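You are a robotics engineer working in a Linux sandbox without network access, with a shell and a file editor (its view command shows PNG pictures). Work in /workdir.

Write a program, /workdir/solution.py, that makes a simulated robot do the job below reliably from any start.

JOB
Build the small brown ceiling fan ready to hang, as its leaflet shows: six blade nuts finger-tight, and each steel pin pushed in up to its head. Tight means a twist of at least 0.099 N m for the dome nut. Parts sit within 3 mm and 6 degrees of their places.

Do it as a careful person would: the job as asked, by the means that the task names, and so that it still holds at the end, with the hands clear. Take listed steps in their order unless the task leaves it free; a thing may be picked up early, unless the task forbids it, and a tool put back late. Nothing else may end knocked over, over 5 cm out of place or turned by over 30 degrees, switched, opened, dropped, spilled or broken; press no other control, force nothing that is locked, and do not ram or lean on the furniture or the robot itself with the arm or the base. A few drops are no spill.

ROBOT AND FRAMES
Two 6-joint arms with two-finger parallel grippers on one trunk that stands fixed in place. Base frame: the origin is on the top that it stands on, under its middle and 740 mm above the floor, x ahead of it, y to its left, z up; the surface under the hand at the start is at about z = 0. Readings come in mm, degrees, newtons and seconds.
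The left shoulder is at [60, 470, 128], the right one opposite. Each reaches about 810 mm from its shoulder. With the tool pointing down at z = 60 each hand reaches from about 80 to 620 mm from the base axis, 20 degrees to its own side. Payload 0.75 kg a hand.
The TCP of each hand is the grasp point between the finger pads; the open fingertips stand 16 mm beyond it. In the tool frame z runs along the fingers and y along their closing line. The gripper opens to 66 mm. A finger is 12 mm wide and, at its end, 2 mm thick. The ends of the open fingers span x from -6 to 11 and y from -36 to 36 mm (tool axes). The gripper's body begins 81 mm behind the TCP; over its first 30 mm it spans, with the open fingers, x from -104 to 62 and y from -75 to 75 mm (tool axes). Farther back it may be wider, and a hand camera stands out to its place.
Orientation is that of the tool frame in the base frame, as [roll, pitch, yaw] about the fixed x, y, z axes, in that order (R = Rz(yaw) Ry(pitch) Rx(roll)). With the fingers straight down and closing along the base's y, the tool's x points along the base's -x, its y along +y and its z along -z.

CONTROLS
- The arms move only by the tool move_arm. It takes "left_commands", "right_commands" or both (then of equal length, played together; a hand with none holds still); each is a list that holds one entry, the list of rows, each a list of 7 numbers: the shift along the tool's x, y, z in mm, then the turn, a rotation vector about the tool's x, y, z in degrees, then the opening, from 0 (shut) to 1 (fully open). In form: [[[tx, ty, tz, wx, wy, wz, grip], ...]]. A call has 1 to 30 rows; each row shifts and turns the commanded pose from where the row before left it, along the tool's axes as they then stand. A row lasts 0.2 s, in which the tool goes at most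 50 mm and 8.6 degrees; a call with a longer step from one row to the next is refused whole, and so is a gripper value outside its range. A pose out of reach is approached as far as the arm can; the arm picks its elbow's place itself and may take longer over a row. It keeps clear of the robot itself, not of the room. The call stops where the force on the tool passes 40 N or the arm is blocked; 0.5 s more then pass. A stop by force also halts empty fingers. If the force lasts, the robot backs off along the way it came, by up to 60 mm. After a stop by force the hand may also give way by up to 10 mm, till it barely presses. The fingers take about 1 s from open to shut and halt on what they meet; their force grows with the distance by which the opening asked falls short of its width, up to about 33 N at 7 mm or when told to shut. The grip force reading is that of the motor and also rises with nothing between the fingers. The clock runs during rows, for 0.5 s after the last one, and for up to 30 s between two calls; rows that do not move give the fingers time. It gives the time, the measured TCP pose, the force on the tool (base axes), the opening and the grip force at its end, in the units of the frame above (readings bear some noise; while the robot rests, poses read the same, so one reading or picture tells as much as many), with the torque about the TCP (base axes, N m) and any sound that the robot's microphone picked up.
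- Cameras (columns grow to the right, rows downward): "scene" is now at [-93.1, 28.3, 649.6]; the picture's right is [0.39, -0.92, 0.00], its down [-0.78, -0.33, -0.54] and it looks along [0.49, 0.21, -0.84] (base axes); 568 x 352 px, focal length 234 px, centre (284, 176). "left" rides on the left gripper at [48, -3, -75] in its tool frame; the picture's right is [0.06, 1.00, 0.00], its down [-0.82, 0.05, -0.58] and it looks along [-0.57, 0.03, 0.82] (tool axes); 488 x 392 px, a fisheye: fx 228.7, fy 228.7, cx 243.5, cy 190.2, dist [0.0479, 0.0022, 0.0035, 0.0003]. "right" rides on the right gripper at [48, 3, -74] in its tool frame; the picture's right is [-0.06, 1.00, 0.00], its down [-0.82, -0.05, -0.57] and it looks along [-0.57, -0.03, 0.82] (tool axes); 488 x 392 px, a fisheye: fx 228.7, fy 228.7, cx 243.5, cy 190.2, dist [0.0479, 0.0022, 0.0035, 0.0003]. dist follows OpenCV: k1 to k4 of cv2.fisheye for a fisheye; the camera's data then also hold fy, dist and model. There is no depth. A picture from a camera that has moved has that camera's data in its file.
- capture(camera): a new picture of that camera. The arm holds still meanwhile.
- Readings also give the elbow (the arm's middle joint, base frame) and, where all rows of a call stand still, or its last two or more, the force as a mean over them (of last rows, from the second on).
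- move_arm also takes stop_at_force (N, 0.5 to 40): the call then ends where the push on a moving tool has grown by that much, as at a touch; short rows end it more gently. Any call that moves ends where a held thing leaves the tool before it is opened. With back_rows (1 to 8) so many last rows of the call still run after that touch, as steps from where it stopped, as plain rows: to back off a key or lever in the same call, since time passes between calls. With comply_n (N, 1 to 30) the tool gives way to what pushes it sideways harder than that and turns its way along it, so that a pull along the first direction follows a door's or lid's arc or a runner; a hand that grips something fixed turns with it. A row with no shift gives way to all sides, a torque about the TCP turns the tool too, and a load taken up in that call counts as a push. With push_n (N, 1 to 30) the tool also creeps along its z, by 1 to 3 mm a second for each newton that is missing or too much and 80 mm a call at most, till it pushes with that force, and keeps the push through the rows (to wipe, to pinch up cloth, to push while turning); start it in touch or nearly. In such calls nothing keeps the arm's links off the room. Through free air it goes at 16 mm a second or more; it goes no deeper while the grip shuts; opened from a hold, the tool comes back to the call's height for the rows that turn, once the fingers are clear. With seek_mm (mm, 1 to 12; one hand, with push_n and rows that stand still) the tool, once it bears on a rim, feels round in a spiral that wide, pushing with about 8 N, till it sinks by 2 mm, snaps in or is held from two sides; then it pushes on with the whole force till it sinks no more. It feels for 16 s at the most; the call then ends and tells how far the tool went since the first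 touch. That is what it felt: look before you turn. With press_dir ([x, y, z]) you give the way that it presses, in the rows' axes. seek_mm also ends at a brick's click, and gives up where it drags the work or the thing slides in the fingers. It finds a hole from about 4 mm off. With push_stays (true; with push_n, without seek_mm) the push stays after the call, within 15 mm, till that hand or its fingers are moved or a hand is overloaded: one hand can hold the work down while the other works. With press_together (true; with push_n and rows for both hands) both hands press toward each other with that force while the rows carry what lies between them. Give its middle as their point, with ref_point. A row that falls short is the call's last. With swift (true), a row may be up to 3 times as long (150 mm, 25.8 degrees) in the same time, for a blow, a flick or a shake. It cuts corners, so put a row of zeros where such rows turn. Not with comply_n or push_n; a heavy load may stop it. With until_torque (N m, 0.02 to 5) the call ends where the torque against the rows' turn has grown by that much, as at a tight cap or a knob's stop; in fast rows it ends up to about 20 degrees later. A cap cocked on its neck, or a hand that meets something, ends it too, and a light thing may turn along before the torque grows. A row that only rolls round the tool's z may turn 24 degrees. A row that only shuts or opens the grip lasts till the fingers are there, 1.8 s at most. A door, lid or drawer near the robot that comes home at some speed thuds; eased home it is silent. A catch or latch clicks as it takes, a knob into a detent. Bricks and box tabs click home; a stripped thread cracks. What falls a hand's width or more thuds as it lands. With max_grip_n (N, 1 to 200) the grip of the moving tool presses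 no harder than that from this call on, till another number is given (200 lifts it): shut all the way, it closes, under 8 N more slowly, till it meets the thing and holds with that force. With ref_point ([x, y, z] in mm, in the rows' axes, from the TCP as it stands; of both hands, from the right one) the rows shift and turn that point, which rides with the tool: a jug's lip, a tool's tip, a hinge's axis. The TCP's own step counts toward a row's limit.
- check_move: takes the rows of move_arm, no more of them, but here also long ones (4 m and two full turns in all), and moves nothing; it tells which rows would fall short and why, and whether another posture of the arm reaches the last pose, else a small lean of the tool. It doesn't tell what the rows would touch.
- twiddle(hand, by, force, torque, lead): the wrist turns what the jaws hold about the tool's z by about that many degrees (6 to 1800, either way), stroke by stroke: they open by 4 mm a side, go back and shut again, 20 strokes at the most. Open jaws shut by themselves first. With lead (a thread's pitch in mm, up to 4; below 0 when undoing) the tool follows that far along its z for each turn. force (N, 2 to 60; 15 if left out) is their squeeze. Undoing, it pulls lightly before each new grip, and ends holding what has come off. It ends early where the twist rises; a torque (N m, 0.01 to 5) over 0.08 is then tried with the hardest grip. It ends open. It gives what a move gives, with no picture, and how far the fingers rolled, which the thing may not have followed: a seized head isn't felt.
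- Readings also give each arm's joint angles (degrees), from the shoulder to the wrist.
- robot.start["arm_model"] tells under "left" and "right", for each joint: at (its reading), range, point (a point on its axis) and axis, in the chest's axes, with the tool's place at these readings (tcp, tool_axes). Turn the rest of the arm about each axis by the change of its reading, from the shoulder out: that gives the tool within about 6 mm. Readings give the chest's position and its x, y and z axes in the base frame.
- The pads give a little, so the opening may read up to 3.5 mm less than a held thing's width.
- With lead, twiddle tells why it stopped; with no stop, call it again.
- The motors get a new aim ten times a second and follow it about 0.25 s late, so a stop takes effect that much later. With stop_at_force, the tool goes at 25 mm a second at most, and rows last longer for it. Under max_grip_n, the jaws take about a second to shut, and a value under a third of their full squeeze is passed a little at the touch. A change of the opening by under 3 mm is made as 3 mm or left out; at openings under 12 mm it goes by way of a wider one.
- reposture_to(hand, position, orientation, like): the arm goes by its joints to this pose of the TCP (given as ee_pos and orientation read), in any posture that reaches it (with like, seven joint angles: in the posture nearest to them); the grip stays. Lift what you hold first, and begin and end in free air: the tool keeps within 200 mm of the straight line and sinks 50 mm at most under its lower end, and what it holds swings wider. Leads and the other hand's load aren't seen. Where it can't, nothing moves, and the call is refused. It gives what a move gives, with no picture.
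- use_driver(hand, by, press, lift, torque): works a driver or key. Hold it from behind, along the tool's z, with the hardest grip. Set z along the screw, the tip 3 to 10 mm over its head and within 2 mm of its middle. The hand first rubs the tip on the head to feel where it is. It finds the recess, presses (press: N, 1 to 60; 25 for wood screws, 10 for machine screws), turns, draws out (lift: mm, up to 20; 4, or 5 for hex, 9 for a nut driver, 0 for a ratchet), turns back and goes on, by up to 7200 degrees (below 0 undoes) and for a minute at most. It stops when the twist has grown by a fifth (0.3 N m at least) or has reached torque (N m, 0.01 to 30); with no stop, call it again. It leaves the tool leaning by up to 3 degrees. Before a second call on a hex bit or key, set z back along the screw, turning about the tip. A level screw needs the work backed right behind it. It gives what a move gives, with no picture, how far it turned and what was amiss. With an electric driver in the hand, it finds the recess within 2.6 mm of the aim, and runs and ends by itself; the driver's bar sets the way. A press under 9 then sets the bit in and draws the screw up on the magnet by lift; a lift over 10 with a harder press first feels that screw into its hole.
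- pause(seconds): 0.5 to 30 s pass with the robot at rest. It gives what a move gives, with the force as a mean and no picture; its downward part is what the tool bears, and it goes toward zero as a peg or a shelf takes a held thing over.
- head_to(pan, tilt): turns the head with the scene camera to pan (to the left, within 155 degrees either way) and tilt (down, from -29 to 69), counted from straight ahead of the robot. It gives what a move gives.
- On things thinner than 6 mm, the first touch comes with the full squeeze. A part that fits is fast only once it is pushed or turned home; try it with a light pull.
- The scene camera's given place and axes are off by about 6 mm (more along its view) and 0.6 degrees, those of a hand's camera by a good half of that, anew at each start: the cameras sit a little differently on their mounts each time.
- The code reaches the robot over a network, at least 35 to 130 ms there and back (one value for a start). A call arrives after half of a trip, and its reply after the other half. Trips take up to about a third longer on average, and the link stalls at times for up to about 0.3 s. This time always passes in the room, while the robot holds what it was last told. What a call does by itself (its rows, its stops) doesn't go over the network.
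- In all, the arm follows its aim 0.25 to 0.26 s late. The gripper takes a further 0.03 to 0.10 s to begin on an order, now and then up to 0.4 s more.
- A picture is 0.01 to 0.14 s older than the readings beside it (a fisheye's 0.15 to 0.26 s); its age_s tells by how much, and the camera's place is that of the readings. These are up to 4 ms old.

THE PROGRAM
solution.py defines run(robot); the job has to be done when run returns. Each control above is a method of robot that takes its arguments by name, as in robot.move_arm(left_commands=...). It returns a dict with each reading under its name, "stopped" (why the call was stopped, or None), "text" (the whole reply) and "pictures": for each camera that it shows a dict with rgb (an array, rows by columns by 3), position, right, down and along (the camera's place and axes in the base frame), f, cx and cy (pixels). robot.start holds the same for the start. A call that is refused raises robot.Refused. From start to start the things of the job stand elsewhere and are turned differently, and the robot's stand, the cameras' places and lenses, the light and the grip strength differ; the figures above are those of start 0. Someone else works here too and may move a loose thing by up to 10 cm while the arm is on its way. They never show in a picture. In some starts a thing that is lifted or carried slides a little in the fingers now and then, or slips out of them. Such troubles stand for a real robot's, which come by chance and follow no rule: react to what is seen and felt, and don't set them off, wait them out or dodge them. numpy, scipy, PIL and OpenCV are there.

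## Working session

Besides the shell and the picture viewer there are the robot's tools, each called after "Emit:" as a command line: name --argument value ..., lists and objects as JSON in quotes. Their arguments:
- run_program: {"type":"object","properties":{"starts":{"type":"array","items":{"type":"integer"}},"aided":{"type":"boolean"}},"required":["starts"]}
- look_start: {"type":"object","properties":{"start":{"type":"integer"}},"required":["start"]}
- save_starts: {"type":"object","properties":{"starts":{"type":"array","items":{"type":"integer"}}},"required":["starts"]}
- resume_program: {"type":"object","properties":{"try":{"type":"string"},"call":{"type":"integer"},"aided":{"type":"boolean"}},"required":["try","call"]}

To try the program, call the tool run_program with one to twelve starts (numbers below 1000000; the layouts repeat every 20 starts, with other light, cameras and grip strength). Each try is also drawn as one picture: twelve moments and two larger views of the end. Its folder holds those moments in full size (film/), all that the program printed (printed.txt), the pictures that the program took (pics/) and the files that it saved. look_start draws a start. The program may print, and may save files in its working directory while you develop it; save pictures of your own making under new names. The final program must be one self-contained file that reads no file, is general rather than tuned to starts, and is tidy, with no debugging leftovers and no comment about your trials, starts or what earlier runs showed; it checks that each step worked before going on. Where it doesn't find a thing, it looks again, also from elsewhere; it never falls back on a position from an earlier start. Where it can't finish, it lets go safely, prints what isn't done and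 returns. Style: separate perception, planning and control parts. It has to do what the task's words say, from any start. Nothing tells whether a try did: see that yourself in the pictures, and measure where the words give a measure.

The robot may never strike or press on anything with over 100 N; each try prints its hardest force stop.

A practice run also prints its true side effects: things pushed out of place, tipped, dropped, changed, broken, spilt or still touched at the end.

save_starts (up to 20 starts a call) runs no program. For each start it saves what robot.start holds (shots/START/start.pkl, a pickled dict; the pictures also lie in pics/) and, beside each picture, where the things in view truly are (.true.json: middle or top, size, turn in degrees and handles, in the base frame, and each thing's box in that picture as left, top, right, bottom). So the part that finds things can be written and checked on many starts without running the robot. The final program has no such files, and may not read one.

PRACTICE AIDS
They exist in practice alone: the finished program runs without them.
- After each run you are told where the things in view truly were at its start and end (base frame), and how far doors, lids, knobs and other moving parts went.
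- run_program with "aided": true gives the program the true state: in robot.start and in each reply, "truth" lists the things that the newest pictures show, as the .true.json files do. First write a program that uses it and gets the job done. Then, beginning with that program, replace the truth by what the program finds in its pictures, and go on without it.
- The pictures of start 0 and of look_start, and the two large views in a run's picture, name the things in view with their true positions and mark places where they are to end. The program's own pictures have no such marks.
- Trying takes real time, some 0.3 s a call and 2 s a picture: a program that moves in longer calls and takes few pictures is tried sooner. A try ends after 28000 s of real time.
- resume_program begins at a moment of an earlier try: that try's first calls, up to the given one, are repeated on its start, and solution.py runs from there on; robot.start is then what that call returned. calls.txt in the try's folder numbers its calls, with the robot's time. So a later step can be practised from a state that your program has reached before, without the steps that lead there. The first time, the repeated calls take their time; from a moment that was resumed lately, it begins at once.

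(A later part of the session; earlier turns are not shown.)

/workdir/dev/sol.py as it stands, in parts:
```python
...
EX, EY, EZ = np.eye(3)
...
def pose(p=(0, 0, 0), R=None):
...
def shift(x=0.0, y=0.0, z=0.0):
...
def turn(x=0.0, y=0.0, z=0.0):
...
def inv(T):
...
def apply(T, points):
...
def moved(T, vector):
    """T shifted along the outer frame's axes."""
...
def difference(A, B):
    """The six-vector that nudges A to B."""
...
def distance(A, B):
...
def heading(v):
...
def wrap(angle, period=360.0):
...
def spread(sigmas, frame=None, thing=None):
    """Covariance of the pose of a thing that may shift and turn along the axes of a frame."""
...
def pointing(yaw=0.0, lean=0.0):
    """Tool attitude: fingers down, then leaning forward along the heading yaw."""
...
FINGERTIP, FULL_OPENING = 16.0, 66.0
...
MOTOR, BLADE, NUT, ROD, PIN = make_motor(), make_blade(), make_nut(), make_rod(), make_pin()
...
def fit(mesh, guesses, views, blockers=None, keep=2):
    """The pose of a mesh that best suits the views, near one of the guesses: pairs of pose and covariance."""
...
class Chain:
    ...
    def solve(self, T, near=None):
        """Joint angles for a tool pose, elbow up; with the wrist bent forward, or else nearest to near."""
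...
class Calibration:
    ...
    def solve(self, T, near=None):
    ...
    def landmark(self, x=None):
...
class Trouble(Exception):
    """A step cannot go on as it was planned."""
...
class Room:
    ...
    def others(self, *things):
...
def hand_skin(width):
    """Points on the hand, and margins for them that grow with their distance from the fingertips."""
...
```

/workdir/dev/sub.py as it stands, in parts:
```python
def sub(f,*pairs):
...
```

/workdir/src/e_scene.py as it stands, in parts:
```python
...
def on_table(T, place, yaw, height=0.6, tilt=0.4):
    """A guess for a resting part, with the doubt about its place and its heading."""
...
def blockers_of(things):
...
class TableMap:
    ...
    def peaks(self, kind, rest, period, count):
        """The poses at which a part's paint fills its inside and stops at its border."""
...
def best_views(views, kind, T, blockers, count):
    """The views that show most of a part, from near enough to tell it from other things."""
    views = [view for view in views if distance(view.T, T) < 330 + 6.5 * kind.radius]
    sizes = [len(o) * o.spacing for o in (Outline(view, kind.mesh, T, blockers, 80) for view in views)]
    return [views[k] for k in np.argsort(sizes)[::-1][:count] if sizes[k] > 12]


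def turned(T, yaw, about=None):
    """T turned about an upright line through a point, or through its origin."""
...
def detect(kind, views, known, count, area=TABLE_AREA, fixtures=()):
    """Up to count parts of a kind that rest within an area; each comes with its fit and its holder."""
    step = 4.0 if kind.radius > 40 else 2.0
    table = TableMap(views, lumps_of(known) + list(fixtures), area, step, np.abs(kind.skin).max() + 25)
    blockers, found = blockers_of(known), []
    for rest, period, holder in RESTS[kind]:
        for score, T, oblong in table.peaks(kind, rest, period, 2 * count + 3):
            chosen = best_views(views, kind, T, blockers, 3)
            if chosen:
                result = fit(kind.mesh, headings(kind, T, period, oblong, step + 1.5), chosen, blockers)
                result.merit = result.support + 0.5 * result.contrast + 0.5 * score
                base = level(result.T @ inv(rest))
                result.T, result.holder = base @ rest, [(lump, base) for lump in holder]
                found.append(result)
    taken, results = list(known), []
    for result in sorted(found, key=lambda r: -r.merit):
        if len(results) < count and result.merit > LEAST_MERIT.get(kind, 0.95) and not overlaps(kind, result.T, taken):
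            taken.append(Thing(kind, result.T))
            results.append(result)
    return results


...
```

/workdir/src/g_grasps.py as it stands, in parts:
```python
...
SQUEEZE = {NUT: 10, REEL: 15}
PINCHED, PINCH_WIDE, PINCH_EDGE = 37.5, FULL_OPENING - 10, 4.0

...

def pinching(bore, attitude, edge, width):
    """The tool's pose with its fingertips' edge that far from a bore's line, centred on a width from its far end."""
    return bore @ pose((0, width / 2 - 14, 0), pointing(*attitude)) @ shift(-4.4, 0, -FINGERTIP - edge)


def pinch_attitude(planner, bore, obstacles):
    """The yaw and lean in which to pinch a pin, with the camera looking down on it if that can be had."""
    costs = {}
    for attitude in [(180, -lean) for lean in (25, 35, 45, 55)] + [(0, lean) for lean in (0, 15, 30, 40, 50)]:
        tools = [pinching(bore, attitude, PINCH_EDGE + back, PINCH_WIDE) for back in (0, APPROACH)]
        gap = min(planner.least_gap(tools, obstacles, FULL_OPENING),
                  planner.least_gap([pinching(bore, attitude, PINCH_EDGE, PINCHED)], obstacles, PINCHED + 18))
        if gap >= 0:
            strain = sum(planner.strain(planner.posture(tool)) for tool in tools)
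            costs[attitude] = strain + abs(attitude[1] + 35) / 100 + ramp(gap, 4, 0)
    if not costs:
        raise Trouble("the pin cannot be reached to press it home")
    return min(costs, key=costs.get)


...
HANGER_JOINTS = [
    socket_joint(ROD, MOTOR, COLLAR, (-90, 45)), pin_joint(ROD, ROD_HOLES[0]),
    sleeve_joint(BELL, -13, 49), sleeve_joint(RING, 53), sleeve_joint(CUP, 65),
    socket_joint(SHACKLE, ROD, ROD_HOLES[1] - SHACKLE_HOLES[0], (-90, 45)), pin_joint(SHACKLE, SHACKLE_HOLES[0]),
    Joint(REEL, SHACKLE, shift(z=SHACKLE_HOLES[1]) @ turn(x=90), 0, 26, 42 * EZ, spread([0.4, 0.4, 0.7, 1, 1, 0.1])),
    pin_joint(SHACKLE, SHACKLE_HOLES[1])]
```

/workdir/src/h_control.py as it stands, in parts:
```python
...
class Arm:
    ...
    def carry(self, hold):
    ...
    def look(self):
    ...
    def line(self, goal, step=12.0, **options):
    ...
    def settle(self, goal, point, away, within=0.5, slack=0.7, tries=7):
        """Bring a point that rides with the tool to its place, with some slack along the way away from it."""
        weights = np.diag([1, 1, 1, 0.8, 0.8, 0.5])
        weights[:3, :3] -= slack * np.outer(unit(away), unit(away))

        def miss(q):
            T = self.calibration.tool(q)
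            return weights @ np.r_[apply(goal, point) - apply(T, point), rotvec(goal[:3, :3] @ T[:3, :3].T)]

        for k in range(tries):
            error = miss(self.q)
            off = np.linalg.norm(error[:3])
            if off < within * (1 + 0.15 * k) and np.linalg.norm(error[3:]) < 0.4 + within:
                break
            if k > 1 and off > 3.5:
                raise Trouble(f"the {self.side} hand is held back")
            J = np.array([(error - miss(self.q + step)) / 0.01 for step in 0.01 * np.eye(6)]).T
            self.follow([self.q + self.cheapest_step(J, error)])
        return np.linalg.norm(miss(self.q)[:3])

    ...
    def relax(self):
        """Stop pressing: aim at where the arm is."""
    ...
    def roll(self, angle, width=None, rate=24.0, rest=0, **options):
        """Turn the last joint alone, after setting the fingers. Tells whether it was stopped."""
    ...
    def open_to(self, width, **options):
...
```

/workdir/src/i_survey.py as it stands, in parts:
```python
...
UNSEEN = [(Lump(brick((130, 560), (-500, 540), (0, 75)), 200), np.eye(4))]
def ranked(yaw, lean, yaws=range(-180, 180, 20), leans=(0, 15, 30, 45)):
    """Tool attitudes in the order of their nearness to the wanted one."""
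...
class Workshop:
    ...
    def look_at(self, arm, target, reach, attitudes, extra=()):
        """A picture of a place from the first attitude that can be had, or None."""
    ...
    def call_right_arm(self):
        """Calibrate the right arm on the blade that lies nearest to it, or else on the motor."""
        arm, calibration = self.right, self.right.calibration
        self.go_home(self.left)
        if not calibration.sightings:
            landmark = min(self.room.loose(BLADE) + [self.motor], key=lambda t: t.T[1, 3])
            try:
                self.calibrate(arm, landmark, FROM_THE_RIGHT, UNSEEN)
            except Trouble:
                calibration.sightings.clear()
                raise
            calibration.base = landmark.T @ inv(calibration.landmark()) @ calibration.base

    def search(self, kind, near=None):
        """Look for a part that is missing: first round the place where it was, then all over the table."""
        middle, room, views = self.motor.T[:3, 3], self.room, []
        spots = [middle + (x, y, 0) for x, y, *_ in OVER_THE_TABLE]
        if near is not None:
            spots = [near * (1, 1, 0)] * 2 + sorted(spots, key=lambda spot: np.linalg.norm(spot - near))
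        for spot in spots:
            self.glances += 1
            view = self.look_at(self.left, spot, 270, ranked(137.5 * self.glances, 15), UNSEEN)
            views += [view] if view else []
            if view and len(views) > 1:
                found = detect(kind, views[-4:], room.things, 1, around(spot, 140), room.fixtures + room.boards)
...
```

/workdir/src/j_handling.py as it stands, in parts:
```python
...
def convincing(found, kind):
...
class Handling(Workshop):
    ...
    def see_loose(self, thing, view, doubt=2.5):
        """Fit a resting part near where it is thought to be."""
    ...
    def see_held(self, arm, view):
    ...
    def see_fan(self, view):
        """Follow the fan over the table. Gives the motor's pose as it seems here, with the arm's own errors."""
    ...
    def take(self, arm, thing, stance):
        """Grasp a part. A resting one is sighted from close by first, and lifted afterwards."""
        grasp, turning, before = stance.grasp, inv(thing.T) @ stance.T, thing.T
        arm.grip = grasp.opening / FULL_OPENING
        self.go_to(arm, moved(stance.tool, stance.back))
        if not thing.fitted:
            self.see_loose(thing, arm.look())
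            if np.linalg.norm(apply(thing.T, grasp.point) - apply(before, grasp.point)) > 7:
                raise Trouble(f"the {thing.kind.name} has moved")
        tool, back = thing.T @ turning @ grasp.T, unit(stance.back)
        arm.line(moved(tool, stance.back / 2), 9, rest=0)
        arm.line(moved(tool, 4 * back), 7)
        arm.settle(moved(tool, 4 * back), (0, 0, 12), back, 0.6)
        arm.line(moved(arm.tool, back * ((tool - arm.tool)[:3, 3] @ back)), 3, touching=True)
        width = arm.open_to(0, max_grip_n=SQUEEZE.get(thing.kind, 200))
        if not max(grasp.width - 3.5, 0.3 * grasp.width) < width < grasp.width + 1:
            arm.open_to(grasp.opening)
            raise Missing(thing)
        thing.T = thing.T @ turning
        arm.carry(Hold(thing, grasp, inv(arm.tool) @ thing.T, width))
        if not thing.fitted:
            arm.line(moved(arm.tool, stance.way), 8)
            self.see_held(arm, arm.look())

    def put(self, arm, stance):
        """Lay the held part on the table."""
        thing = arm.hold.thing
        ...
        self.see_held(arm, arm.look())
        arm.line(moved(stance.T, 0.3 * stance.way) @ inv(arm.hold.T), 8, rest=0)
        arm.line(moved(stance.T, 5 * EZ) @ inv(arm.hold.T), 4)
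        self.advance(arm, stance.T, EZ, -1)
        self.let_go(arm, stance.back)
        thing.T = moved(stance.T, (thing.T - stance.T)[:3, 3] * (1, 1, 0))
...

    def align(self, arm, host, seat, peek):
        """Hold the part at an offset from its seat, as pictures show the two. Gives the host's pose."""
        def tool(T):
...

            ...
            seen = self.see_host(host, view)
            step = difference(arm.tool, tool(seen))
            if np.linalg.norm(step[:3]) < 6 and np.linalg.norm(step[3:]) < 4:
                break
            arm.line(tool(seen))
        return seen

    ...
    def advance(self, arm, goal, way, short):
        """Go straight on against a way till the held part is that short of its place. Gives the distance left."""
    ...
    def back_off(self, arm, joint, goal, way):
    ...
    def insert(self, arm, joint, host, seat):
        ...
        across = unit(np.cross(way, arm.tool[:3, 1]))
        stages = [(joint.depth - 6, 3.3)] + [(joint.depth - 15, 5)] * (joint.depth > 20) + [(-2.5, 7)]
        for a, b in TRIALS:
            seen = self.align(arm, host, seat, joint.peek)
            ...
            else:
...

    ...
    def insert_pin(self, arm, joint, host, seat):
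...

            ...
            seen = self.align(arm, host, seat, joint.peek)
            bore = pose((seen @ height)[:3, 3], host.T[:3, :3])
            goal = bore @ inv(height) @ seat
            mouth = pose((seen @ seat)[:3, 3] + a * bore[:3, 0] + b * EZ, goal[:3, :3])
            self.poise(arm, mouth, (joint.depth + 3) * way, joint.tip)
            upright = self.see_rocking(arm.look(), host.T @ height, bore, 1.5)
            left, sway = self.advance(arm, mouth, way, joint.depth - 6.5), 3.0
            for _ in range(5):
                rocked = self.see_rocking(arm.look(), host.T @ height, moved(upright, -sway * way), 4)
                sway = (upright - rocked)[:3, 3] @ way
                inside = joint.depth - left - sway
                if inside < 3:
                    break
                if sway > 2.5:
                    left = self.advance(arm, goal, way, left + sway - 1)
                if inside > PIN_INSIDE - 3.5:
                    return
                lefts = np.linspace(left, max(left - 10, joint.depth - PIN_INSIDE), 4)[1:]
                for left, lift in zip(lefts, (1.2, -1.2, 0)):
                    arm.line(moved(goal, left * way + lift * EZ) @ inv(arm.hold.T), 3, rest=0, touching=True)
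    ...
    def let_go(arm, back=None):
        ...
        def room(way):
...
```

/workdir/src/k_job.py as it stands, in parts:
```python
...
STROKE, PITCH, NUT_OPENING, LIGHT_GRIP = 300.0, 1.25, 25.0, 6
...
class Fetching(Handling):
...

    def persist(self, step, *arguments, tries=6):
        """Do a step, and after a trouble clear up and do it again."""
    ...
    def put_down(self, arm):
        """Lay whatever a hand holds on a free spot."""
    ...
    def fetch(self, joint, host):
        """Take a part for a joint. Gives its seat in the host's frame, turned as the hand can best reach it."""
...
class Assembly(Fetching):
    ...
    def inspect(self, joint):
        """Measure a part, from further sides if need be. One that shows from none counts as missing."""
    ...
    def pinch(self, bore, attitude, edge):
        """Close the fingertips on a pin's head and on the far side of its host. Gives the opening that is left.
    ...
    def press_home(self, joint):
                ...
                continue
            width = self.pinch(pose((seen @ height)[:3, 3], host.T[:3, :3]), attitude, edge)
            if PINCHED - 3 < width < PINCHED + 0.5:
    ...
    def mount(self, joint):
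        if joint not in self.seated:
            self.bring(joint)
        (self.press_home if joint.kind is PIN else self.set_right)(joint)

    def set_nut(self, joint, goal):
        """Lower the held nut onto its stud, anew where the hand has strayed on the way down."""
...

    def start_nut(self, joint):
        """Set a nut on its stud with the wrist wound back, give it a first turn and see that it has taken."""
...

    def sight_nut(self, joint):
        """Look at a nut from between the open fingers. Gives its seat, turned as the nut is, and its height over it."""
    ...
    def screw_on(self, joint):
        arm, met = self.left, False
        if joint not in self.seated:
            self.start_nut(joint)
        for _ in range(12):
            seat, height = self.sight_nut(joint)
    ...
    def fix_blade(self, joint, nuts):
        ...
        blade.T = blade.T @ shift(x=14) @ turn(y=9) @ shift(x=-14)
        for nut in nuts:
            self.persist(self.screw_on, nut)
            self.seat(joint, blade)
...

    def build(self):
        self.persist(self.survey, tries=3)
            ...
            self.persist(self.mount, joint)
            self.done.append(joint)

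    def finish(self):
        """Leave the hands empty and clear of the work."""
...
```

```bash
cd /workdir && cat src/f_planning.py dev/harness.py dev/x_split.py dev/sub.py tools/build.sh; nproc
```

```text
# ======================================================================================
# Planning: free space and ways through it
# ======================================================================================

class Trouble(Exception):
    """A step cannot go on as it was planned."""


class Obstacles:
    """Convex lumps at their places, over the table."""

    def __init__(self, placed):
        self.planes = [lump.planes @ inv(T) for lump, T in placed]
        self.middles = np.array([apply(T, lump.middle) for lump, T in placed])
        self.radii = np.array([lump.radius for lump, _ in placed])

    def gap(self, points, margins, limit=30.0, table=True):
        """The least distance of the points, less their margins, to anything; at most limit."""
        least = min(limit, (points[:, 2] - margins).min()) if table else limit
        near = cdist(points, self.middles) - self.radii - margins[:, None] < least
        for k in np.nonzero(near.any(0))[0]:
            planes, chosen = self.planes[k], near[:, k]
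            least = min(least, ((points[chosen] @ planes[:, :3].T + planes[:, 3]).max(1) - margins[chosen]).min())
        return least

    def gap_to(self, thing):
        points = apply(thing.T, thing.kind.skin)
        return self.gap(points, np.zeros(len(points)), 500.0, table=False)


class Room:
    """All that is known to stand on the table."""

    def __init__(self, shoulders):
        self.things, self.holders, self.boards = [], [], []
        self.fixtures = [(Lump(drum((55, 0), (55, 110)), 100), np.eye(4)),
                         (Lump(drum((40, 110), (40, 700)), 100), np.eye(4))]
        for x, y, _ in shoulders:
            self.fixtures += [(Lump(drum((108, 0), (108, 25), (70, 60)), 100), shift(x, y)),
                              (Lump(drum((75, 0), (75, 170)), 100), shift(x, y))]

    def loose(self, kind=None):
        return [t for t in self.things if not t.fitted and kind in (None, t.kind)]

    def others(self, *things):
        return [t for t in self.things if t not in things]

    def obstacles(self, without=(), extra=()):
        return Obstacles(self.fixtures + self.boards + self.holders + lumps_of(self.others(*without)) + list(extra))


def finger_skin():
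    corners = finger_corners(0, 1)
    return np.vstack([Lump(np.vstack([a, b]), spacing).skin
                      for a, b, spacing in zip(corners, corners[1:], (3.5, 6, 8, 10, 10))])


FINGER_SKIN = finger_skin()
BODY_SKIN = np.vstack([Lump(points, 14).skin for points in HAND_BODY])


def hand_skin(width):
    """Points on the hand, and margins for them that grow with their distance from the fingertips."""
    finger = FINGER_SKIN + (0, width / 2, 0)
    points = np.vstack([finger, finger * (1, -1, 1), BODY_SKIN])
    return points, 0.6 + 0.045 * (FINGERTIP - points[:, 2])


class Planner:
    """Postures and routes of one arm."""

    REACH = np.array([7.5, 7.5, 6.0, 3.5, 3.5, 3.0])

    def __init__(self, calibration):
        self.calibration, self.chain = calibration, calibration.chain
        self.limits = self.chain.limits + (6, -6)
        self.limits[2], self.limits[4, 0] = (24, 150), 14
        self.random = np.random.default_rng(0)

    def posture(self, T):
        q = self.calibration.solve(T)
        if q is None or (q < self.limits[:, 0]).any() or (q > self.limits[:, 1]).any():
            return None
        return q if np.hypot(*(T[:2, 3] - self.chain.shoulder[:2])) > 160 else None

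    def strain(self, q):
        """A cost for postures near the joints' limits."""
        room = np.minimum(q - self.limits[:, 0], self.limits[:, 1] - q)
        return float((ramp(room, 25, 0) ** 2).sum())

    def gap(self, q, obstacles, width, load=None, table=True):
        """Free distance round the arm; load holds the points of what it carries, in the tool's axes."""
        frames = self.calibration.frames(q)
        shoulder, elbow, wrist = (frames[k][:3, 3] for k in (1, 2, 4))
        links = np.vstack([np.linspace(shoulder, elbow, 7)[4:], np.linspace(elbow, wrist, 9)])
        points, margins = hand_skin(width)
        if load is not None:
            points, margins = np.vstack([points, load]), np.r_[margins, np.zeros(len(load))]
        points, margins = np.vstack([apply(frames[-1], points), links]), np.r_[margins, np.full(len(links), 52)]
        return obstacles.gap(points, margins, table=table)

    def least_gap(self, poses, obstacles, width, load=None):
        """The least distance to things along straight lines through the poses; below zero if there is no way."""
        least, last = 30.0, None
        for A, B in zip(poses, poses[1:] or poses):
            for s in np.linspace(0, 1, int(distance(A, B) / 12) + 2):
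                q = self.posture(blend(A, B, s))
                if q is None or last is not None and np.abs(q - last).max() > 25:
                    return -99.0
                least, last = min(least, self.gap(q, obstacles, width, load, table=False)), q
                if least < 0:
                    return least
        return least

    def length(self, a, b):
        return np.linalg.norm((a - b) * self.REACH, axis=-1)

    def route(self, start, goal, obstacles, width, load=None, margin=16.0, widening=0.12):
        """Postures between which the arm can go straight in its joints."""
        ends = [(q, self.gap(q, obstacles, width, load) - 1) for q in (start, goal)]

        def free(a, b):
            n = int(self.length(a, b) / 12) + 2
            for k in self.random.permutation(n):
                q = a + (b - a) * k / (n - 1)
                needed = min([margin] + [gap + widening * self.length(q, end) for end, gap in ends])
                if self.gap(q, obstacles, width, load) < needed:
                    return False
            return True

        if free(start, goal):
            return [start, goal]
        trees = [[[start]], [[goal]]]
        for tree in trees:
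            tool = self.calibration.tool(tree[0][0])
            for way in (EZ, -tool[:3, 2], unit(EZ - tool[:3, 2])):
                q = self.posture(moved(tool, 70 * way))
                if q is not None and free(tree[0][0], q):
                    tree.append(tree[0] + [q])
        for first, last in itertools.product(*trees):
            if free(first[-1], last[-1]):
                return shortened(first + last[::-1], free)
        for k in range(400):
            tree, other = trees[k % 2], trees[1 - k % 2]
            scatter = min(0.4 + k / 60, 2.5) * np.array([14, 12, 14, 14, 16, 25])
            q = start + (goal - start) * self.random.random() + scatter * (self.random.normal(size=6) - np.eye(6)[1])
            q = np.clip(q, self.limits[:, 0], self.limits[:, 1])
            branch = min(tree, key=lambda path: self.length(path[-1], q))
            q = branch[-1] + (q - branch[-1]) * min(1.0, 300 / (self.length(branch[-1], q) + 1e-9))
            if self.posture(self.calibration.tool(q)) is None or not free(branch[-1], q):
                continue
            tree.append(branch + [q])
            meet = min(other, key=lambda path: self.length(path[-1], q))
            if free(q, meet[-1]):
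                return shortened((tree[-1] + meet[::-1])[::-1 if k % 2 else 1], free)
        if margin > 5:
            return self.route(start, goal, obstacles, width, load, margin / 2, widening / 2)
        raise Trouble("no free way for the arm")

    def vantages(self, target, reach, attitudes, obstacles, width=FULL_OPENING, load=None):
        """Those postures with the given yaws and leans from which the camera sees a target beyond the fingers."""
        for yaw, lean in attitudes:
            tool = pose(target, pointing(yaw, lean))
            q = self.posture(tool @ pose(-self.calibration.mount()[:3, 3] - reach * (rot(-15 * EY) @ EZ)))
            if q is not None and self.gap(q, obstacles, width, load) > 15:
                yield q


def shortened(path, free):
    result, i = [path[0]], 0
    while i < len(path) - 1:
        i = next(j for j in range(len(path) - 1, i, -1) if j == i + 1 or free(path[i], path[j]))
        result.append(path[i])
    return result


# ---------------- development harness (not part of the final program) ----------------
import pickle as _pk, time as _tm, os as _os, traceback as _tb
np.set_printoptions(precision=2, suppress=True, linewidth=200)
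_G = globals()
import builtins as _bi
_LOG = [None]
def print(*a, **k):
    k.pop('flush', None)
    _bi.print(*a, **k, file=_LOG[0], flush=True)
JOINTS = [j for joint, nuts in BLADE_JOINTS for j in (joint, *nuts)] + HANGER_JOINTS
class _P(_pk.Pickler):
    def persistent_id(s, o):
        if isinstance(o, Kind): return ('g', [k for k, v in _G.items() if v is o][0])
        if isinstance(o, type) and _G.get(o.__name__) is o and o.__module__ == Kind.__module__: return ('g', o.__name__)
        if isinstance(o, (Recorder, Replayer)): return ('robot', 0)
        if isinstance(o, Joint): return ('joint', JOINTS.index(o))
    def reducer_override(s, o):
        if not isinstance(o, type) and type(o).__module__ == Kind.__module__ and _G.get(type(o).__name__) is type(o):
            d = dict(o.__dict__)
            return object.__new__, (type(o),), d
        return NotImplemented
def _load(f, robot):
    class U(_pk.Unpickler):
        def persistent_load(s, p):
            if p[0] == 'lump': return [v for k, v in RESTS.items() if k.name == p[1]][0][p[2]][2][0]
            if p[0] == 'joint': return JOINTS[p[1]]
            return robot if p[0] == 'robot' else _G[p[1]]
    return U(open(f, 'rb')).load()
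def _strip(r):
    r = dict(r)
    if r.get('pictures'): r['pictures'] = {c: {k: v for k, v in p.items() if k != 'rgb'} for c, p in r['pictures'].items()}
    return r
class Recorder:
    live = True
    def __init__(s, robot, n=0):
        s.r, s.start, s.Refused, s.n, s.log, s.wall = robot, robot.start, robot.Refused, n, {}, {}
        s.log['start'] = robot.start; s.truth = robot.start.get('truth'); s.t = 0
    def __getattr__(s, name):
        def call(**k):
            t = _tm.time()
            try: r = getattr(s.r, name)(**k)
            except s.Refused as e:
                print('REFUSED', name, e); raise
            s.n += 1; s.log[s.n] = (name, k, _strip(r)); s.wall[name] = s.wall.get(name, 0) + _tm.time() - t
            s.truth = r.get('truth', s.truth); s.t = r.get('t', s.t)
            extra = [l for l in r.get('text', '').split('\n') if not (l.startswith('stops so far') or l.startswith(('t:', 'left_', 'right_', 'chest', 'head pan', 'truth', 'left joints allow', 'right joints allow')))]
            if extra and name != 'capture': print('   #%d %s:' % (s.n, name), ' | '.join(extra)[:600])
            return r
        return call
    def save(s): _pk.dump(s.log, open('log.pkl', 'wb'))
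class Replayer:
    live = False
    class Refused(Exception): pass
    def __init__(s, folder, n=0):
        s.f, s.n, s.log = folder, n, _pk.load(open(folder + '/log.pkl', 'rb')); s.start = s.log['start']; s.truth = None; s.t = 0; s.wall = {}
    def reply(s, n):
        r = dict(s.log[n][2])
        if r.get('pictures'):
            import glob
            caps = [k for k in s.log if k != 'start' and s.log[k][2].get('pictures')]
            files = [f for f in sorted(glob.glob(s.f + '/pics/*.png'), key=lambda f: int(f.split('/')[-1].split('_')[0])) if '/000_' not in f]
            f = files[len(files) - len(caps) + caps.index(n)]
            r['pictures'] = {c: {**p, 'rgb': cv2.imread(f)[..., ::-1].copy()} for c, p in r['pictures'].items()}
        return r
    def __getattr__(s, name):
        def call(**k):
            if s.n + 1 not in s.log or s.log[s.n + 1][0] != name: raise EOFError('replay diverges at %d: %s' % (s.n + 1, name))
            s.n += 1; r = s.reply(s.n); s.truth = r.get('truth', s.truth); s.t = r.get('t', s.t)
            return r
        return call
    def save(s): pass
def checkpoint(job, name):
    R = job.robot
    print('== %s  call %d  t %.0f  cpu %.0f  wall' % (name, R.n, R.t, _tm.process_time()), {k: round(v) for k, v in R.wall.items()}, flush=True)
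    if R.live: _P(open('ck_%03d.pkl' % R.n, 'wb')).dump(job); R.save()
    _sheets(R)
_fit0, _SHOTS, _ROBOT, TRACE = fit, [], [None], [True]
def fit(mesh, guesses, views, blockers=None, keep=2):
    import sys
    r = _fit0(mesh, guesses, views, blockers, keep)
    who = sys._getframe(1).f_code.co_name
    if who == 'fit_near_or_far': who = sys._getframe(2).f_code.co_name + ('+far' if keep == 3 else '')
    if TRACE[0] and len(views) == 1 and hasattr(views[0], 'shot') and who not in ('detect', 'sight_landmark'):
        v, n = views[0], _ROBOT[0].n if _ROBOT[0] else 0
        g = guesses[0][0]; tool = v.T @ inv(_MOUNT[0]); p = tool @ shift(0, 0, 12)
        d = difference(p, r.T @ inv(g) @ p)
        text = '%s s%.2f n%d c%.2f' % (who, r.support, r.count, r.contrast)
        print('   #%d %s  moved(tool axes) %s' % (n, text, d))
        if not _SHOTS or _SHOTS[-1][0] is not v.rgb: _SHOTS.append([v.rgb, n, [], []])
        o = Outline(v, mesh, r.T, np.zeros((0, 3, 3)) if blockers is None else blockers, 1500)
        _SHOTS[-1][2].append(v.project(apply(r.T, o.local))); _SHOTS[-1][3].append(text)
    return r
_MOUNT = [pose((48, -3, -75), Rotation.from_matrix(np.array([[0.06, 1, 0], [-0.82, 0.05, -0.58], [-0.57, 0.03, 0.82]]).T).as_matrix())]
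def _sheets(R, out='.'):
    while _SHOTS:
        part = _SHOTS[:12]; del _SHOTS[:12]; M = np.zeros((520 * -(-len(part) // 4), 2000, 3), np.uint8)
        for k, (rgb, n, pts, texts) in enumerate(part):
            s = 1.9; A = np.array([[-s, 0, 250 + s * 243], [0, -s, 260 + s * 125]])
            im = cv2.warpAffine(rgb[..., ::-1].copy(), A, (500, 520), flags=cv2.INTER_CUBIC)
            for j, (P, t) in enumerate(zip(pts, texts)):
                col = [(0, 255, 0), (255, 255, 0), (255, 0, 255), (0, 0, 255)][j % 4]
                for p in P @ A[:, :2].T + A[:, 2]: cv2.circle(im, tuple(p.round().astype(int)), 0, col, -1)
                cv2.putText(im, '#%d %s' % (n, t), (3, 14 + 15 * j), 0, .45, col)
            M[k // 4 * 520:k // 4 * 520 + 520, k % 4 * 500:k % 4 * 500 + 500] = im
        cv2.imwrite('%s/dbg_%03d.jpg' % (out, part[0][1]), M, [1, 92])
def truth(job, name=None, low=-99):
    T = job.robot.truth or []
    for t in T:
        if (name is None or name in t['name']) and (t['centre'][2] > low): print('     truth', t['name'], t['centre'], 'yaw', t['yaw'], 'tilt', t['tilt'])
def state(arm, text=''):
    r = arm.reply; s = arm.side
    print('   @%d %s tool %s width %.1f gripF %.1f F %s Tq %s bias %s' % (_ROBOT[0].n, text, arm.tool[:3, 3], arm.width, r[s + '_grip_force'], r[s + '_wrist_force'], r[s + '_torque'], arm.bias))
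_settle0 = Arm.settle
def _settle(self, *a, **k):
    n = _ROBOT[0].n if _ROBOT[0] else 0; r = _settle0(self, *a, **k)
    if _ROBOT[0]: print('   settle %d calls -> %.2f' % (_ROBOT[0].n - n, r))
    return r
Arm.settle = _settle
_follow0, _FOL = Arm.follow, []
def _follow(self, path, rest=1, touching=False, **k):
    q0 = self.q.copy(); r = _follow0(self, path, rest, touching, **k)
    if self.robot.live:
        h = self.hold; _FOL.append((self.side, _ROBOT[0].n, q0, np.array(path)[-1], self.q.copy(), self.aim.copy(), self.bias.copy(), touching, self.sure, h and h.thing.kind.name))
    return r
Arm.follow = _follow
RESUME, LIMIT = None, 900
_rock0 = Assembly.see_rocking
def _rock(self, view, bore, *a):
    r = _rock0(self, view, bore, *a); print('   rocking', difference(bore, r)); truth(self, 'shackle' if bore[2, 3] > 200 else 'rod', 60); return r
Assembly.see_rocking = _rock
def _upgrade(job):
    for arm in (job.left, job.right):
        if not hasattr(arm, 'bias'): arm.carry(arm.hold); arm.sure = False
class Overtime(BaseException): pass
def _watchdog(seconds):
    import threading, ctypes, signal
    main = threading.get_ident()
    def bark():
        _tm.sleep(seconds); ctypes.pythonapi.PyThreadState_SetAsyncExc(ctypes.c_ulong(main), ctypes.py_object(Overtime)); _tm.sleep(90); _os._exit(3)
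    threading.Thread(target=bark, daemon=True).start()
def run(robot):
    _watchdog(LIMIT)
    R = _ROBOT[0] = Recorder(robot, RESUME[1] if RESUME else 0); _LOG[0] = open('log.txt', 'w')
    try:
        job = None
        if RESUME: job = _load('/workdir/runs/%s/ck_%03d.pkl' % RESUME, R); job.__class__ = Assembly; _upgrade(job)
        experiment(R, job)
    except (Exception, Overtime): print(_tb.format_exc()); _bi.print(_tb.format_exc()[-300:])
    finally: _sheets(R); R.save(); _pk.dump(_FOL, open('follow.pkl', 'wb')); print('maxrss', __import__('resource').getrusage(0).ru_maxrss // 1024, 'calls', R.n, 't', R.t, 'cpu', round(_tm.process_time()), {k: round(v) for k, v in R.wall.items()})
_detect0 = detect
def detect(kind, *a, **k):
    r = _detect0(kind, *a, **k)
    if _LOG[0]: print('detect', kind.name, ' '.join('(%d,%d)m%.2f' % (*apply(f.T, kind.middle)[:2], f.merit) for f in r))
    return r

def _name(a):
    if isinstance(a, Joint): return '%s#%d' % (a.kind.name, JOINTS.index(a))
    if isinstance(a, Thing): return '%s(%d,%d,%d)' % (a.kind.name, *a.middle)
    if isinstance(a, Kind): return a.name
    if isinstance(a, Arm): return a.side
    if isinstance(a, Stance): return 'lean%d/h%d' % (angle_between(a.tool[:3, 2], -EZ), heading(-a.tool[:3, 0]))
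    if isinstance(a, (bool, np.bool_)): return str(a)
    if isinstance(a, (int, float)): return '%.2f' % a
    if isinstance(a, np.ndarray) and a.ndim == 1: return str(a)
    if isinstance(a, tuple): return ' '.join(map(_name, a))
    return ''
def _trace(cls, name, after=None):
    f0 = getattr(cls, name)
    def f(self, *a, **k):
        if not _LOG[0]: return f0(self, *a, **k)
        print('> %s %s  @%d' % (name, _name(a), _ROBOT[0].n))
        r = f0(self, *a, **k)
        if _name(r): print('< %s %s' % (name, _name(r)))
        if after: after(self, *a)
        return r
    setattr(cls, name, f)
def _after_mount(job, joint):
    truth(job, joint.kind.name.split()[-1], 60); checkpoint(job, 'done ' + _name(joint))
def _after_take(job, arm, thing, stance):
    state(arm, 'held'); print('     hold', difference(PADS, arm.hold.T @ stance.grasp.T @ PADS)); truth(job, thing.kind.name.split()[-1], thing.middle[2] - 15)
for _n in 'put align insert insert_pin pinch press_home set_nut reseat inspect measure park search start_nut sight_nut run_down tighten check_blade withdraw find_holes call_right_arm'.split(): _trace(Assembly, _n)
_trace(Assembly, 'advance', lambda job, arm, *a: state(arm))
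_trace(Assembly, 'take', _after_take); _trace(Assembly, 'mount', _after_mount); _trace(Assembly, 'screw_on', _after_mount)

LIMIT = 1700
def experiment(R, job):
    job = Assembly(R)
    job.survey(); job.choose_berth()
    checkpoint(job, 'surveyed')
    if int(_os.getcwd().split('start')[-1]) % 2:
        job.open_joints = []
        for joint in HANGER_JOINTS: job.persist(job.mount, joint, tries=3)
    else:
        job.fix_blade(*BLADE_JOINTS[0])
        job.persist(job.clear_for, BLADE_JOINTS[1][0], tries=3)
        job.persist(job.mount, BLADE_JOINTS[1][0], tries=3)
    job.finish()
def sub(f,*pairs):
    f='/workdir/'+f; s=open(f).read()
    for a,b in pairs:
        if isinstance(a,tuple): i=s.index(a[0]); a=s[i:s.index(a[1],i) if a[1] else None]
        assert s.count(a)==1,(f,s.count(a),a)
        s=s.replace(a,b)
    open(f,'w').write(s)
#!/bin/bash
# build.sh [extra files]: concatenates src/*.py (+extras) into solution.py ; also dev/sol.py without extras
cd /workdir; cat src/*.py > dev/sol.py; cat src/*.py "$@" > solution.py
2
```

```bash
cd /workdir && cp -r src /tmp/src_029 && cat dev/t_dry.py dev/t_sh.py dev/dbg.py
```

```text
exec(open('/workdir/dev/dbg.py').read())
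exec(open('/workdir/dev/why.py').read())
import builtins; print=builtins.print
def lean(T): return angle_between(T[:3,2],-EZ)
class Dry(Assembly):
    def move(s,arm,q,extra=()):
        obstacles = s.room.obstacles([arm.hold and arm.hold.thing], extra)
        arm.width=arm.hold.width if arm.hold else arm.grip*66
        r=arm.planner.route(arm.q,q,obstacles,arm.width,arm.hold and arm.hold.skin); arm.q=q
    def take(s,arm,thing,stance):
        g=stance.grasp; arm.grip=g.opening/66; s.go_to(arm,moved(stance.tool,stance.back)); thing.T=stance.T
        arm.hold=Hold(thing,g,inv(g.T),g.width); arm.q=arm.planner.posture(moved(stance.tool,stance.way))
        s.out.append('%s:%s(%d,%d)l%d/h%d c%.1f'%(arm.side[0],thing.kind.name[:4],*thing.middle[:2],lean(stance.tool),heading(-stance.tool[:3,0]),stance.cost+g.cost))
    def put(s,arm,stance):
        s.go_to(arm,moved(stance.tool,stance.way)); arm.hold.thing.T=stance.T; s.out.append('->put(%d,%d)'%tuple(arm.hold.thing.middle[:2])); arm.hold=None
        arm.q=arm.planner.posture(moved(stance.tool,stance.back))
    def call_right_arm(s): s.go_home(s.left)
    def find_holes(s,rod): rod.T=shift(*rod.T[:3,3])
    def mount(s,joint):
        arm,host=s.left,s.host_of(joint); seat=s.fetch(joint,host); thing=arm.hold.thing
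        s.go_to(arm,host.T@pose(joint.peek)@seat@inv(arm.hold.T)); tool=host.T@seat@inv(arm.hold.T)
        s.out.append('->l%d/h%d q%s\n   '%(lean(tool),heading(-tool[:3,0]),arm.planner.posture(tool).round().astype(int)) if joint.kind is not NUT else ';')
        arm.hold=None; s.seat(joint,thing); arm.q=arm.planner.posture(tool@shift(z=-APPROACH))
        if joint.kind is PIN: s.out.append('pinch %s'%(pinch_attitude(arm.planner,host.T@shift(z=joint.seat[2,3]),s.room.obstacles([thing])),))
        elif joint.side:
            arm.look=lambda:1; arm.width=arm.grip*66; tg=apply(host.T @ joint.seat, (0, 0, 12)); ok=s.look_at(arm,tg,130,ranked(*joint.side)); s.out.append('see %s l%d/h%d d%d\n   '%(ok,lean(arm.tool),heading(-arm.tool[:3,0]),np.linalg.norm((arm.tool@arm.calibration.mount())[:3,3]-tg)))
    screw_on=mount
    def survey(s): pass
    def check_blade(s,j): pass
    def persist(s,step,*a,**k): return step(*a)
def dry(run,verbose=True):
    job=ck(run); job.__class__=Dry; job.out=[]; job.open_joints=[j for j,_ in BLADE_JOINTS]; t0=time.process_time()
    try: job.build(); res='OK'
    except Trouble as e: res='FAIL '+str(e)
    print(run,res,'berth',job.berth[0][1][:2,3],round(heading(job.berth[0][1][:3,0])),'cpu %.0f'%(time.process_time()-t0),'parks',[job.out[i-1].split('l')[0] if 0 else job.out[i-1][:6] for i,o in enumerate(job.out) if 'put' in o])
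    if verbose: print('   ',' '.join(job.out))
    return job
if __name__=='__main__':
    for s in sys.argv[2:]: dry(s if '_' in s else ('025' if int(s)>9 or s=='4' else '024')+'_start'+s,sys.argv[1]=='v')
exec(open('/workdir/dev/dbg.py').read())
import builtins; print=builtins.print
LEAST_MERIT[SHACKLE]=0.3
runs=sys.argv[1:]
for run in runs:
    n=min(int(p.split('_')[-1][:-4]) for p in glob.glob(f'runs/{run}/ck_*.pkl'))
    job=ck(run,n); V=views_of(run,job,n); room=job.room
    known=[t for t in room.things if t.kind is not SHACKLE]
    t0=time.process_time(); F=_detect0(SHACKLE,V,known,3,fixtures=room.fixtures+room.boards)
    tr=[t for t in true_things(run) if 'shackle' in t['name']][0]; off=job.motor.T[:2,3]-(335,150)
    print(run,'true',np.array(tr['centre'][:2])+off,' '.join('(%d,%d)m%.2f s%.2f c%.2f n%d'%(*f.T[:2,3],f.merit,f.support,f.contrast,f.count) for f in F),'%.1fs'%(time.process_time()-t0))
    if len(runs)==1:
        T=shift(*(np.array(tr['centre'][:2])+off))@turn(z=tr['yaw']+90)
        B=best_views(V,SHACKLE,T,blockers_of(known),6)
        sheet([draw(v,[(SHACKLE.mesh,T)],4,90,T[:3,3]+(0,0,30)) for v in B]+[draw(v,[],4,90,T[:3,3]+(0,0,30)) for v in B],len(B))
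import sys,pickle,time,glob,json,os;sys.path[:0]=['/workdir/dev']
exec(compile(''.join(open(f).read() for f in sorted(glob.glob('/workdir/src/*.py'))),'/workdir/dev/sol.py','exec'))
open('/workdir/dev/sol.py','w').write(''.join(open(f).read() for f in sorted(glob.glob('/workdir/src/*.py'))))
np.set_printoptions(precision=2,suppress=True,linewidth=200)
NOB=np.zeros((0,3,3))
def draw(view,items=(),s=2,size=None,centre=None,mask=False,text=''):
    H,W=view.rgb.shape[:2];g=-1 if view.dist is not None else 1
    m=view.size/2 if centre is None else view.project(np.array(centre,float));w,h=(W,H) if size is None else (size,size)
    A=np.array([[g*s,0,s*w/2-g*s*m[0]],[0,g*s,s*h/2-g*s*m[1]]],float);src=view.rgb[...,::-1].copy()
    if mask: src[cv2.morphologyEx(view.free,cv2.MORPH_GRADIENT,np.ones((2,2)))>0]=(255,0,255)
    im=cv2.warpAffine(src,A,(int(w*s),int(h*s)),flags=cv2.INTER_CUBIC)
    for it in items:
        o=Outline(view,it[0],it[1],it[3] if len(it)>3 else NOB,2000)
        for p in view.project(apply(it[1],o.local))@A[:,:2].T+A[:,2]: cv2.circle(im,tuple(p.round().astype(int)),0,it[2] if len(it)>2 else (0,255,0),-1)
    cv2.putText(im,str(text),(3,14),0,.45,(0,255,255));return im
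def sheet(ims,cols,out='/workdir/view/a.png'):
    h=max(i.shape[0] for i in ims);w=max(i.shape[1] for i in ims);M=np.zeros((h*-(-len(ims)//cols),w*cols,3),np.uint8)
    for k,i in enumerate(ims): M[k//cols*h:k//cols*h+i.shape[0],k%cols*w:k%cols*w+i.shape[1]]=i
    cv2.imwrite(out,M)
def start(s): return pickle.load(open(f'/workdir/shots/{s}/start.pkl','rb'))
def readpose(r,side): return pose(r[side+'_ee_pos'],Rotation.from_euler('xyz',r[side+'_orientation'],degrees=True).as_matrix())
exec(open('/workdir/dev/harness.py').read())
def ck(run,n=None):
    f=glob.glob(f'/workdir/runs/{run}*')[0] if '_' not in run else f'/workdir/runs/{run}'
    p=sorted(glob.glob(f+'/ck_*.pkl'),key=lambda p:int(p.split('_')[-1][:-4]))[-1] if n is None else f+'/ck_%03d.pkl'%n
    return _load(p,Replayer(f,int(p.split('_')[-1][:-4])))
def views_of(run,job,upto=None):
    R=Replayer(f'/workdir/runs/{run}'); out=[]
    last=dict(R.start)
    for n in R.log:
        if n!='start': last.update({k:v for k,v in R.log[n][2].items() if 'joint' in k or 'width' in k})
        if n!='start' and R.log[n][0]=='capture' and (upto is None or n<=upto):
            r=R.reply(n); side=R.log[n][1]['camera']
            if side=='scene': continue
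            arm=getattr(job,side); pic=r['pictures'][side]; q=arm.chain.solve(given_pose(pic)@inv(arm.calibration.given_mount),arm.chain.angles(last[side+'_joint angles']))
            v=arm.view_of(pic,q,last[side+'_gripper_width']); v.n=n; v.truth=r.get('truth'); v.tool=arm.calibration.tool(q); out.append(v)
    return out
def true_things(run):
    R=Replayer(f'/workdir/runs/{run}'); T={}
    for n in R.log:
        for t in (R.log[n] if n=='start' else R.log[n][2]).get('truth') or []: T[t['name']+str(t['centre'])]=t
    return list(T.values())
```

```bash
cd /workdir && cat > /tmp/e1.py <<'EOF'
exec(open('dev/sub.py').read())
# 1 pinch
sub('src/g_grasps.py',
("PINCHED, PINCH_WIDE, PINCH_EDGE = 37.5, FULL_OPENING - 10, 4.0","PINCHED, PINCH_WIDE, PINCH_EDGE, PINCH_TILT = 38.0, FULL_OPENING - 10, 7.0, 9.0"),
(("def pinching(","def pinch_attitude"),'''def pinching(bore, attitude, edge, width):
    """The tool's pose for a pinch of that width, with the far fingertip that short of a bore's line.

    The tool is tilted, so that the near finger covers the pin's head while the far one lets its point pass.
    """
    R = pointing(*attitude)
    side = np.sign(R[1, 1])
    far = bore @ pose((0, -14, 0), R) @ shift(z=-edge)
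    return far @ turn(x=side * PINCH_TILT) @ shift(-4.4, side * width / 2, -FINGERTIP)


'''),
("spread([0.4, 0.4, 0.7, 1, 1, 0.1])),\n    pin_joint","spread([0.4, 0.4, 0.7, 1, 1, 0.1]),\n          side=(0, 45)),\n    pin_joint"),
)
sub('src/k_job.py',
(("            width = self.pinch(pose((seen","    def mount("),'''            bore = pose((seen @ height)[:3, 3], host.T[:3, :3])
            if off is not None:
                head = apply(inv(bore) @ seen @ joint.seat, off[:3])
                bore = bore @ turn(z=np.clip(heading(head) - 90, -15, 15))
            width = self.pinch(bore, attitude, edge)
            if PINCHED - 3.5 < width < PINCHED + 1.1:
                return self.seat(joint, pin)
            if width < PINCHED and off is None:
                self.inspect(joint)
            edge += 2 * np.sign(width - PINCHED)
        raise Trouble("the pin does not go in up to its head")

'''),
(("    def start_nut(","    def sight_nut("),'''    def turn_in(self, joint):
        """Give the held nut a first turn, seen from two opposite sides. Gives its place from its seat."""
        arm, nut, views = self.left, self.left.hold.thing, []
        for angle in (STROKE - 180, 180):
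            arm.roll(angle, max_grip_n=LIGHT_GRIP)
            view = arm.look()
            self.see_held(arm, view)
            to_motor = inv(self.see_fan(view))
            view.T = to_motor @ view.T
            views.append(view)
        blockers = apply(inv(self.motor.T), blockers_of(self.room.others(nut)))
        found = fit(NUT.mesh, [on_table(to_motor @ nut.T, 1.2, 2, 1.5, 1.5)], views, blockers)
        return (found.T - joint.seat)[:3, 3]

    def start_nut(self, joint):
        """Set a nut on its stud with the wrist wound back, and see that it takes to the thread."""
        arm, motor = self.left, self.motor
        seat = self.fetch(joint, motor)
        nut = arm.hold.thing
        seat = seat @ turn(z=arm.chain.solve(motor.T @ seat @ inv(arm.hold.T))[5] + STROKE / 2)
        for attempt in range(4):
            goal = self.align(arm, motor, seat, joint.peek) @ seat
            if (np.abs(arm.hold.slid) > (2, 2, 3.5, 6, 6, 20)).any():
                break
            self.set_nut(joint, goal)
            off = self.turn_in(joint)
            if off[2] < joint.depth - 0.8 + 0.2 * attempt and np.linalg.norm(off[:2]) < 1.3 + 0.15 * attempt:
                arm.carry(None)
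                self.seat(joint, nut, joint.depth - 3)
                return arm.relax()
            arm.roll(-STROKE - 15)
            arm.open_to(0, max_grip_n=SQUEEZE[NUT])
            self.back_off(arm, joint, goal, EZ)
        self.put_down(arm)
        raise Trouble("the nut does not take to its stud")

'''),
("*arguments, tries=6):","*arguments, tries=9):"),
("""        arm, met = self.left, False
        if joint not in self.seated:
            self.start_nut(joint)
""","""        if joint not in self.seated:
            self.start_nut(joint)
        arm, met = self.left, self.seated[joint].firm
"""),
("""        for nut in nuts:
            self.persist(self.screw_on, nut)""","""        for nut in nuts + nuts[:1]:
            self.persist(self.screw_on, nut)"""),
("""    def build(self):""",'''    def check_pins(self, first, second):
        """Work on one of the shackle's pins may have eased the other out. Press each again while it stands proud."""
        self.mount(first)
        for joint in (second, first) * 2:
            if -self.inspect(joint)[2] < 1.2:
                return
            self.mount(joint)

    def build(self):'''),
("""            self.done.append(joint)
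""","""            self.done.append(joint)
        self.persist(self.check_pins, HANGER_JOINTS[-3], HANGER_JOINTS[-1], tries=3)
"""),
)
# 2..5, 8
sub('src/j_handling.py',
("+ [(-2.5, 7)]\n","\n        stages.append((-2.5, min(10, joint.depth / 2.3)))\n"),
("(joint.depth > 20) \n","(joint.depth > 20)\n"),
("""            step = difference(arm.tool, tool(seen))
            if np.linalg.norm(step[:3]) < 6 and np.linalg.norm(step[3:]) < 4:
                break
            arm.line(tool(seen))
""","""            aim = moved(tool(host.T), ((seen - host.T) @ seat)[:3, 3])
            step = difference(arm.tool, aim)
            if np.linalg.norm(step[:3]) < 6 and np.linalg.norm(step[3:]) < 4:
                break
            arm.line(aim)
"""),
("""joint.depth - 6.5), 3.0
            for _ in range(5):""","""joint.depth - 6.5), 3.0
            wriggle = 1.2
            for _ in range(6):"""),
("""                    left = self.advance(arm, goal, way, left + sway - 1)
""","""                    left, wriggle = self.advance(arm, goal, way, left + sway - 1), min(wriggle + 0.9, 4)
"""),
("zip(lefts, (1.2, -1.2, 0))","zip(lefts, (wriggle, -wriggle, 0))"),
(("        arm.line(moved(stance.T, 0.3 * stance.way)","        self.let_go(arm, stance.back)"),
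"""        lowest = apply(stance.T @ inv(arm.hold.T), hand_skin(arm.width)[0])[:, 2].min()
        goal = moved(stance.T, max(0, 1.5 - lowest) * EZ)
        arm.line(moved(goal, 0.3 * stance.way) @ inv(arm.hold.T), 8, rest=0)
        arm.line(moved(goal, 5 * EZ) @ inv(arm.hold.T), 4)
        self.advance(arm, goal, EZ, -1)
"""),
(("            self.see_loose(thing, arm.look())\n            if np","        tool, back = thing.T @ turning"),
"""            self.see_loose(thing, arm.look(), 2.5 if arm is self.left else 4)
            off = apply(before, grasp.point) - apply(thing.T, grasp.point)
            if arm is self.right and np.linalg.norm(off) < 12:
                arm.calibration.base, thing.T = moved(arm.calibration.base, off), moved(thing.T, off)
            elif np.linalg.norm(off) > 7:
                raise Trouble(f"the {thing.kind.name} has moved")
"""),
('''"""Grasp a part. A resting one is sighted from close by first, and lifted afterwards."""''',
'''"""Grasp a part. A resting one is sighted from close by first, and lifted afterwards.

        The table is mapped by the left arm, so where the right one sees a part a little off, it is that arm which errs.
        """'''),
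)
sub('src/h_control.py',
("""        for k in range(tries):
            error = miss(self.q)
""","""        error = np.zeros(6)
        for k in range(tries):
            before, error = error, miss(self.q)
"""),
("if k > 1 and off > 3.5:","if k > 1 and off > 3.5 and before[:3] @ error[:3] > 3.5 ** 2:"),
)
sub('src/i_survey.py',
("""            calibration.base = landmark.T @ inv(calibration.landmark()) @ calibration.base
""",'''            calibration.base = landmark.T @ inv(calibration.landmark()) @ calibration.base
            if landmark is not self.motor:
                self.true_heading(arm, landmark.middle)

    def true_heading(self, arm, about):
        """Turn an arm's frame about a known point until it has the motor in the right direction."""
        motor = self.motor
        view = self.look_at(arm, motor.middle, 260, ranked(60, 30), UNSEEN)
        found = view and fit(MOTOR.mesh, [on_table(motor.T, 5, 2, 1.5)], [view], blockers_of(self.room.others(motor)), 3)
        if found and convincing(found, MOTOR):
            yaw = wrap(heading(motor.T[:3, 3] - about) - heading(found.T[:3, 3] - about))
            arm.calibration.base = turned(arm.calibration.base, yaw, about)
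'''))
sub('src/e_scene.py',
("if distance(view.T, T) < 330 + 6.5 * kind.radius]","if distance(view.T, T) < (330 + 6.5 * kind.radius) * kind.clarity]"),
("table.peaks(kind, rest, period, 2 * count + 3)","table.peaks(kind, rest, period, int((2 * count + 3) / kind.clarity ** 2))"),
)
EOF
python /tmp/e1.py && export OPENBLAS_NUM_THREADS=1 && python dev/t_sh.py 029_start2{1,2,3,4,5,6,7,9} 2>&1 | tail -20; ls runs | tail -9
```

```text
029_start21 true [395.09 426.8 ] (399,425)m0.90 s0.61 c0.13 n675 (149,548)m0.59 s0.48 c0.05 n158 (163,466)m0.49 s0.32 c0.20 n187 4.6s
Traceback (most recent call last):
  File "/workdir/dev/t_sh.py", line 6, in <module>
    n=min(int(p.split('_')[-1][:-4]) for p in glob.glob(f'runs/{run}/ck_*.pkl'))
ValueError: min() iterable argument is empty
028_start7
029_start20
029_start21
029_start23
029_start25
029_start26
029_start27
029_start28
029_start29
```

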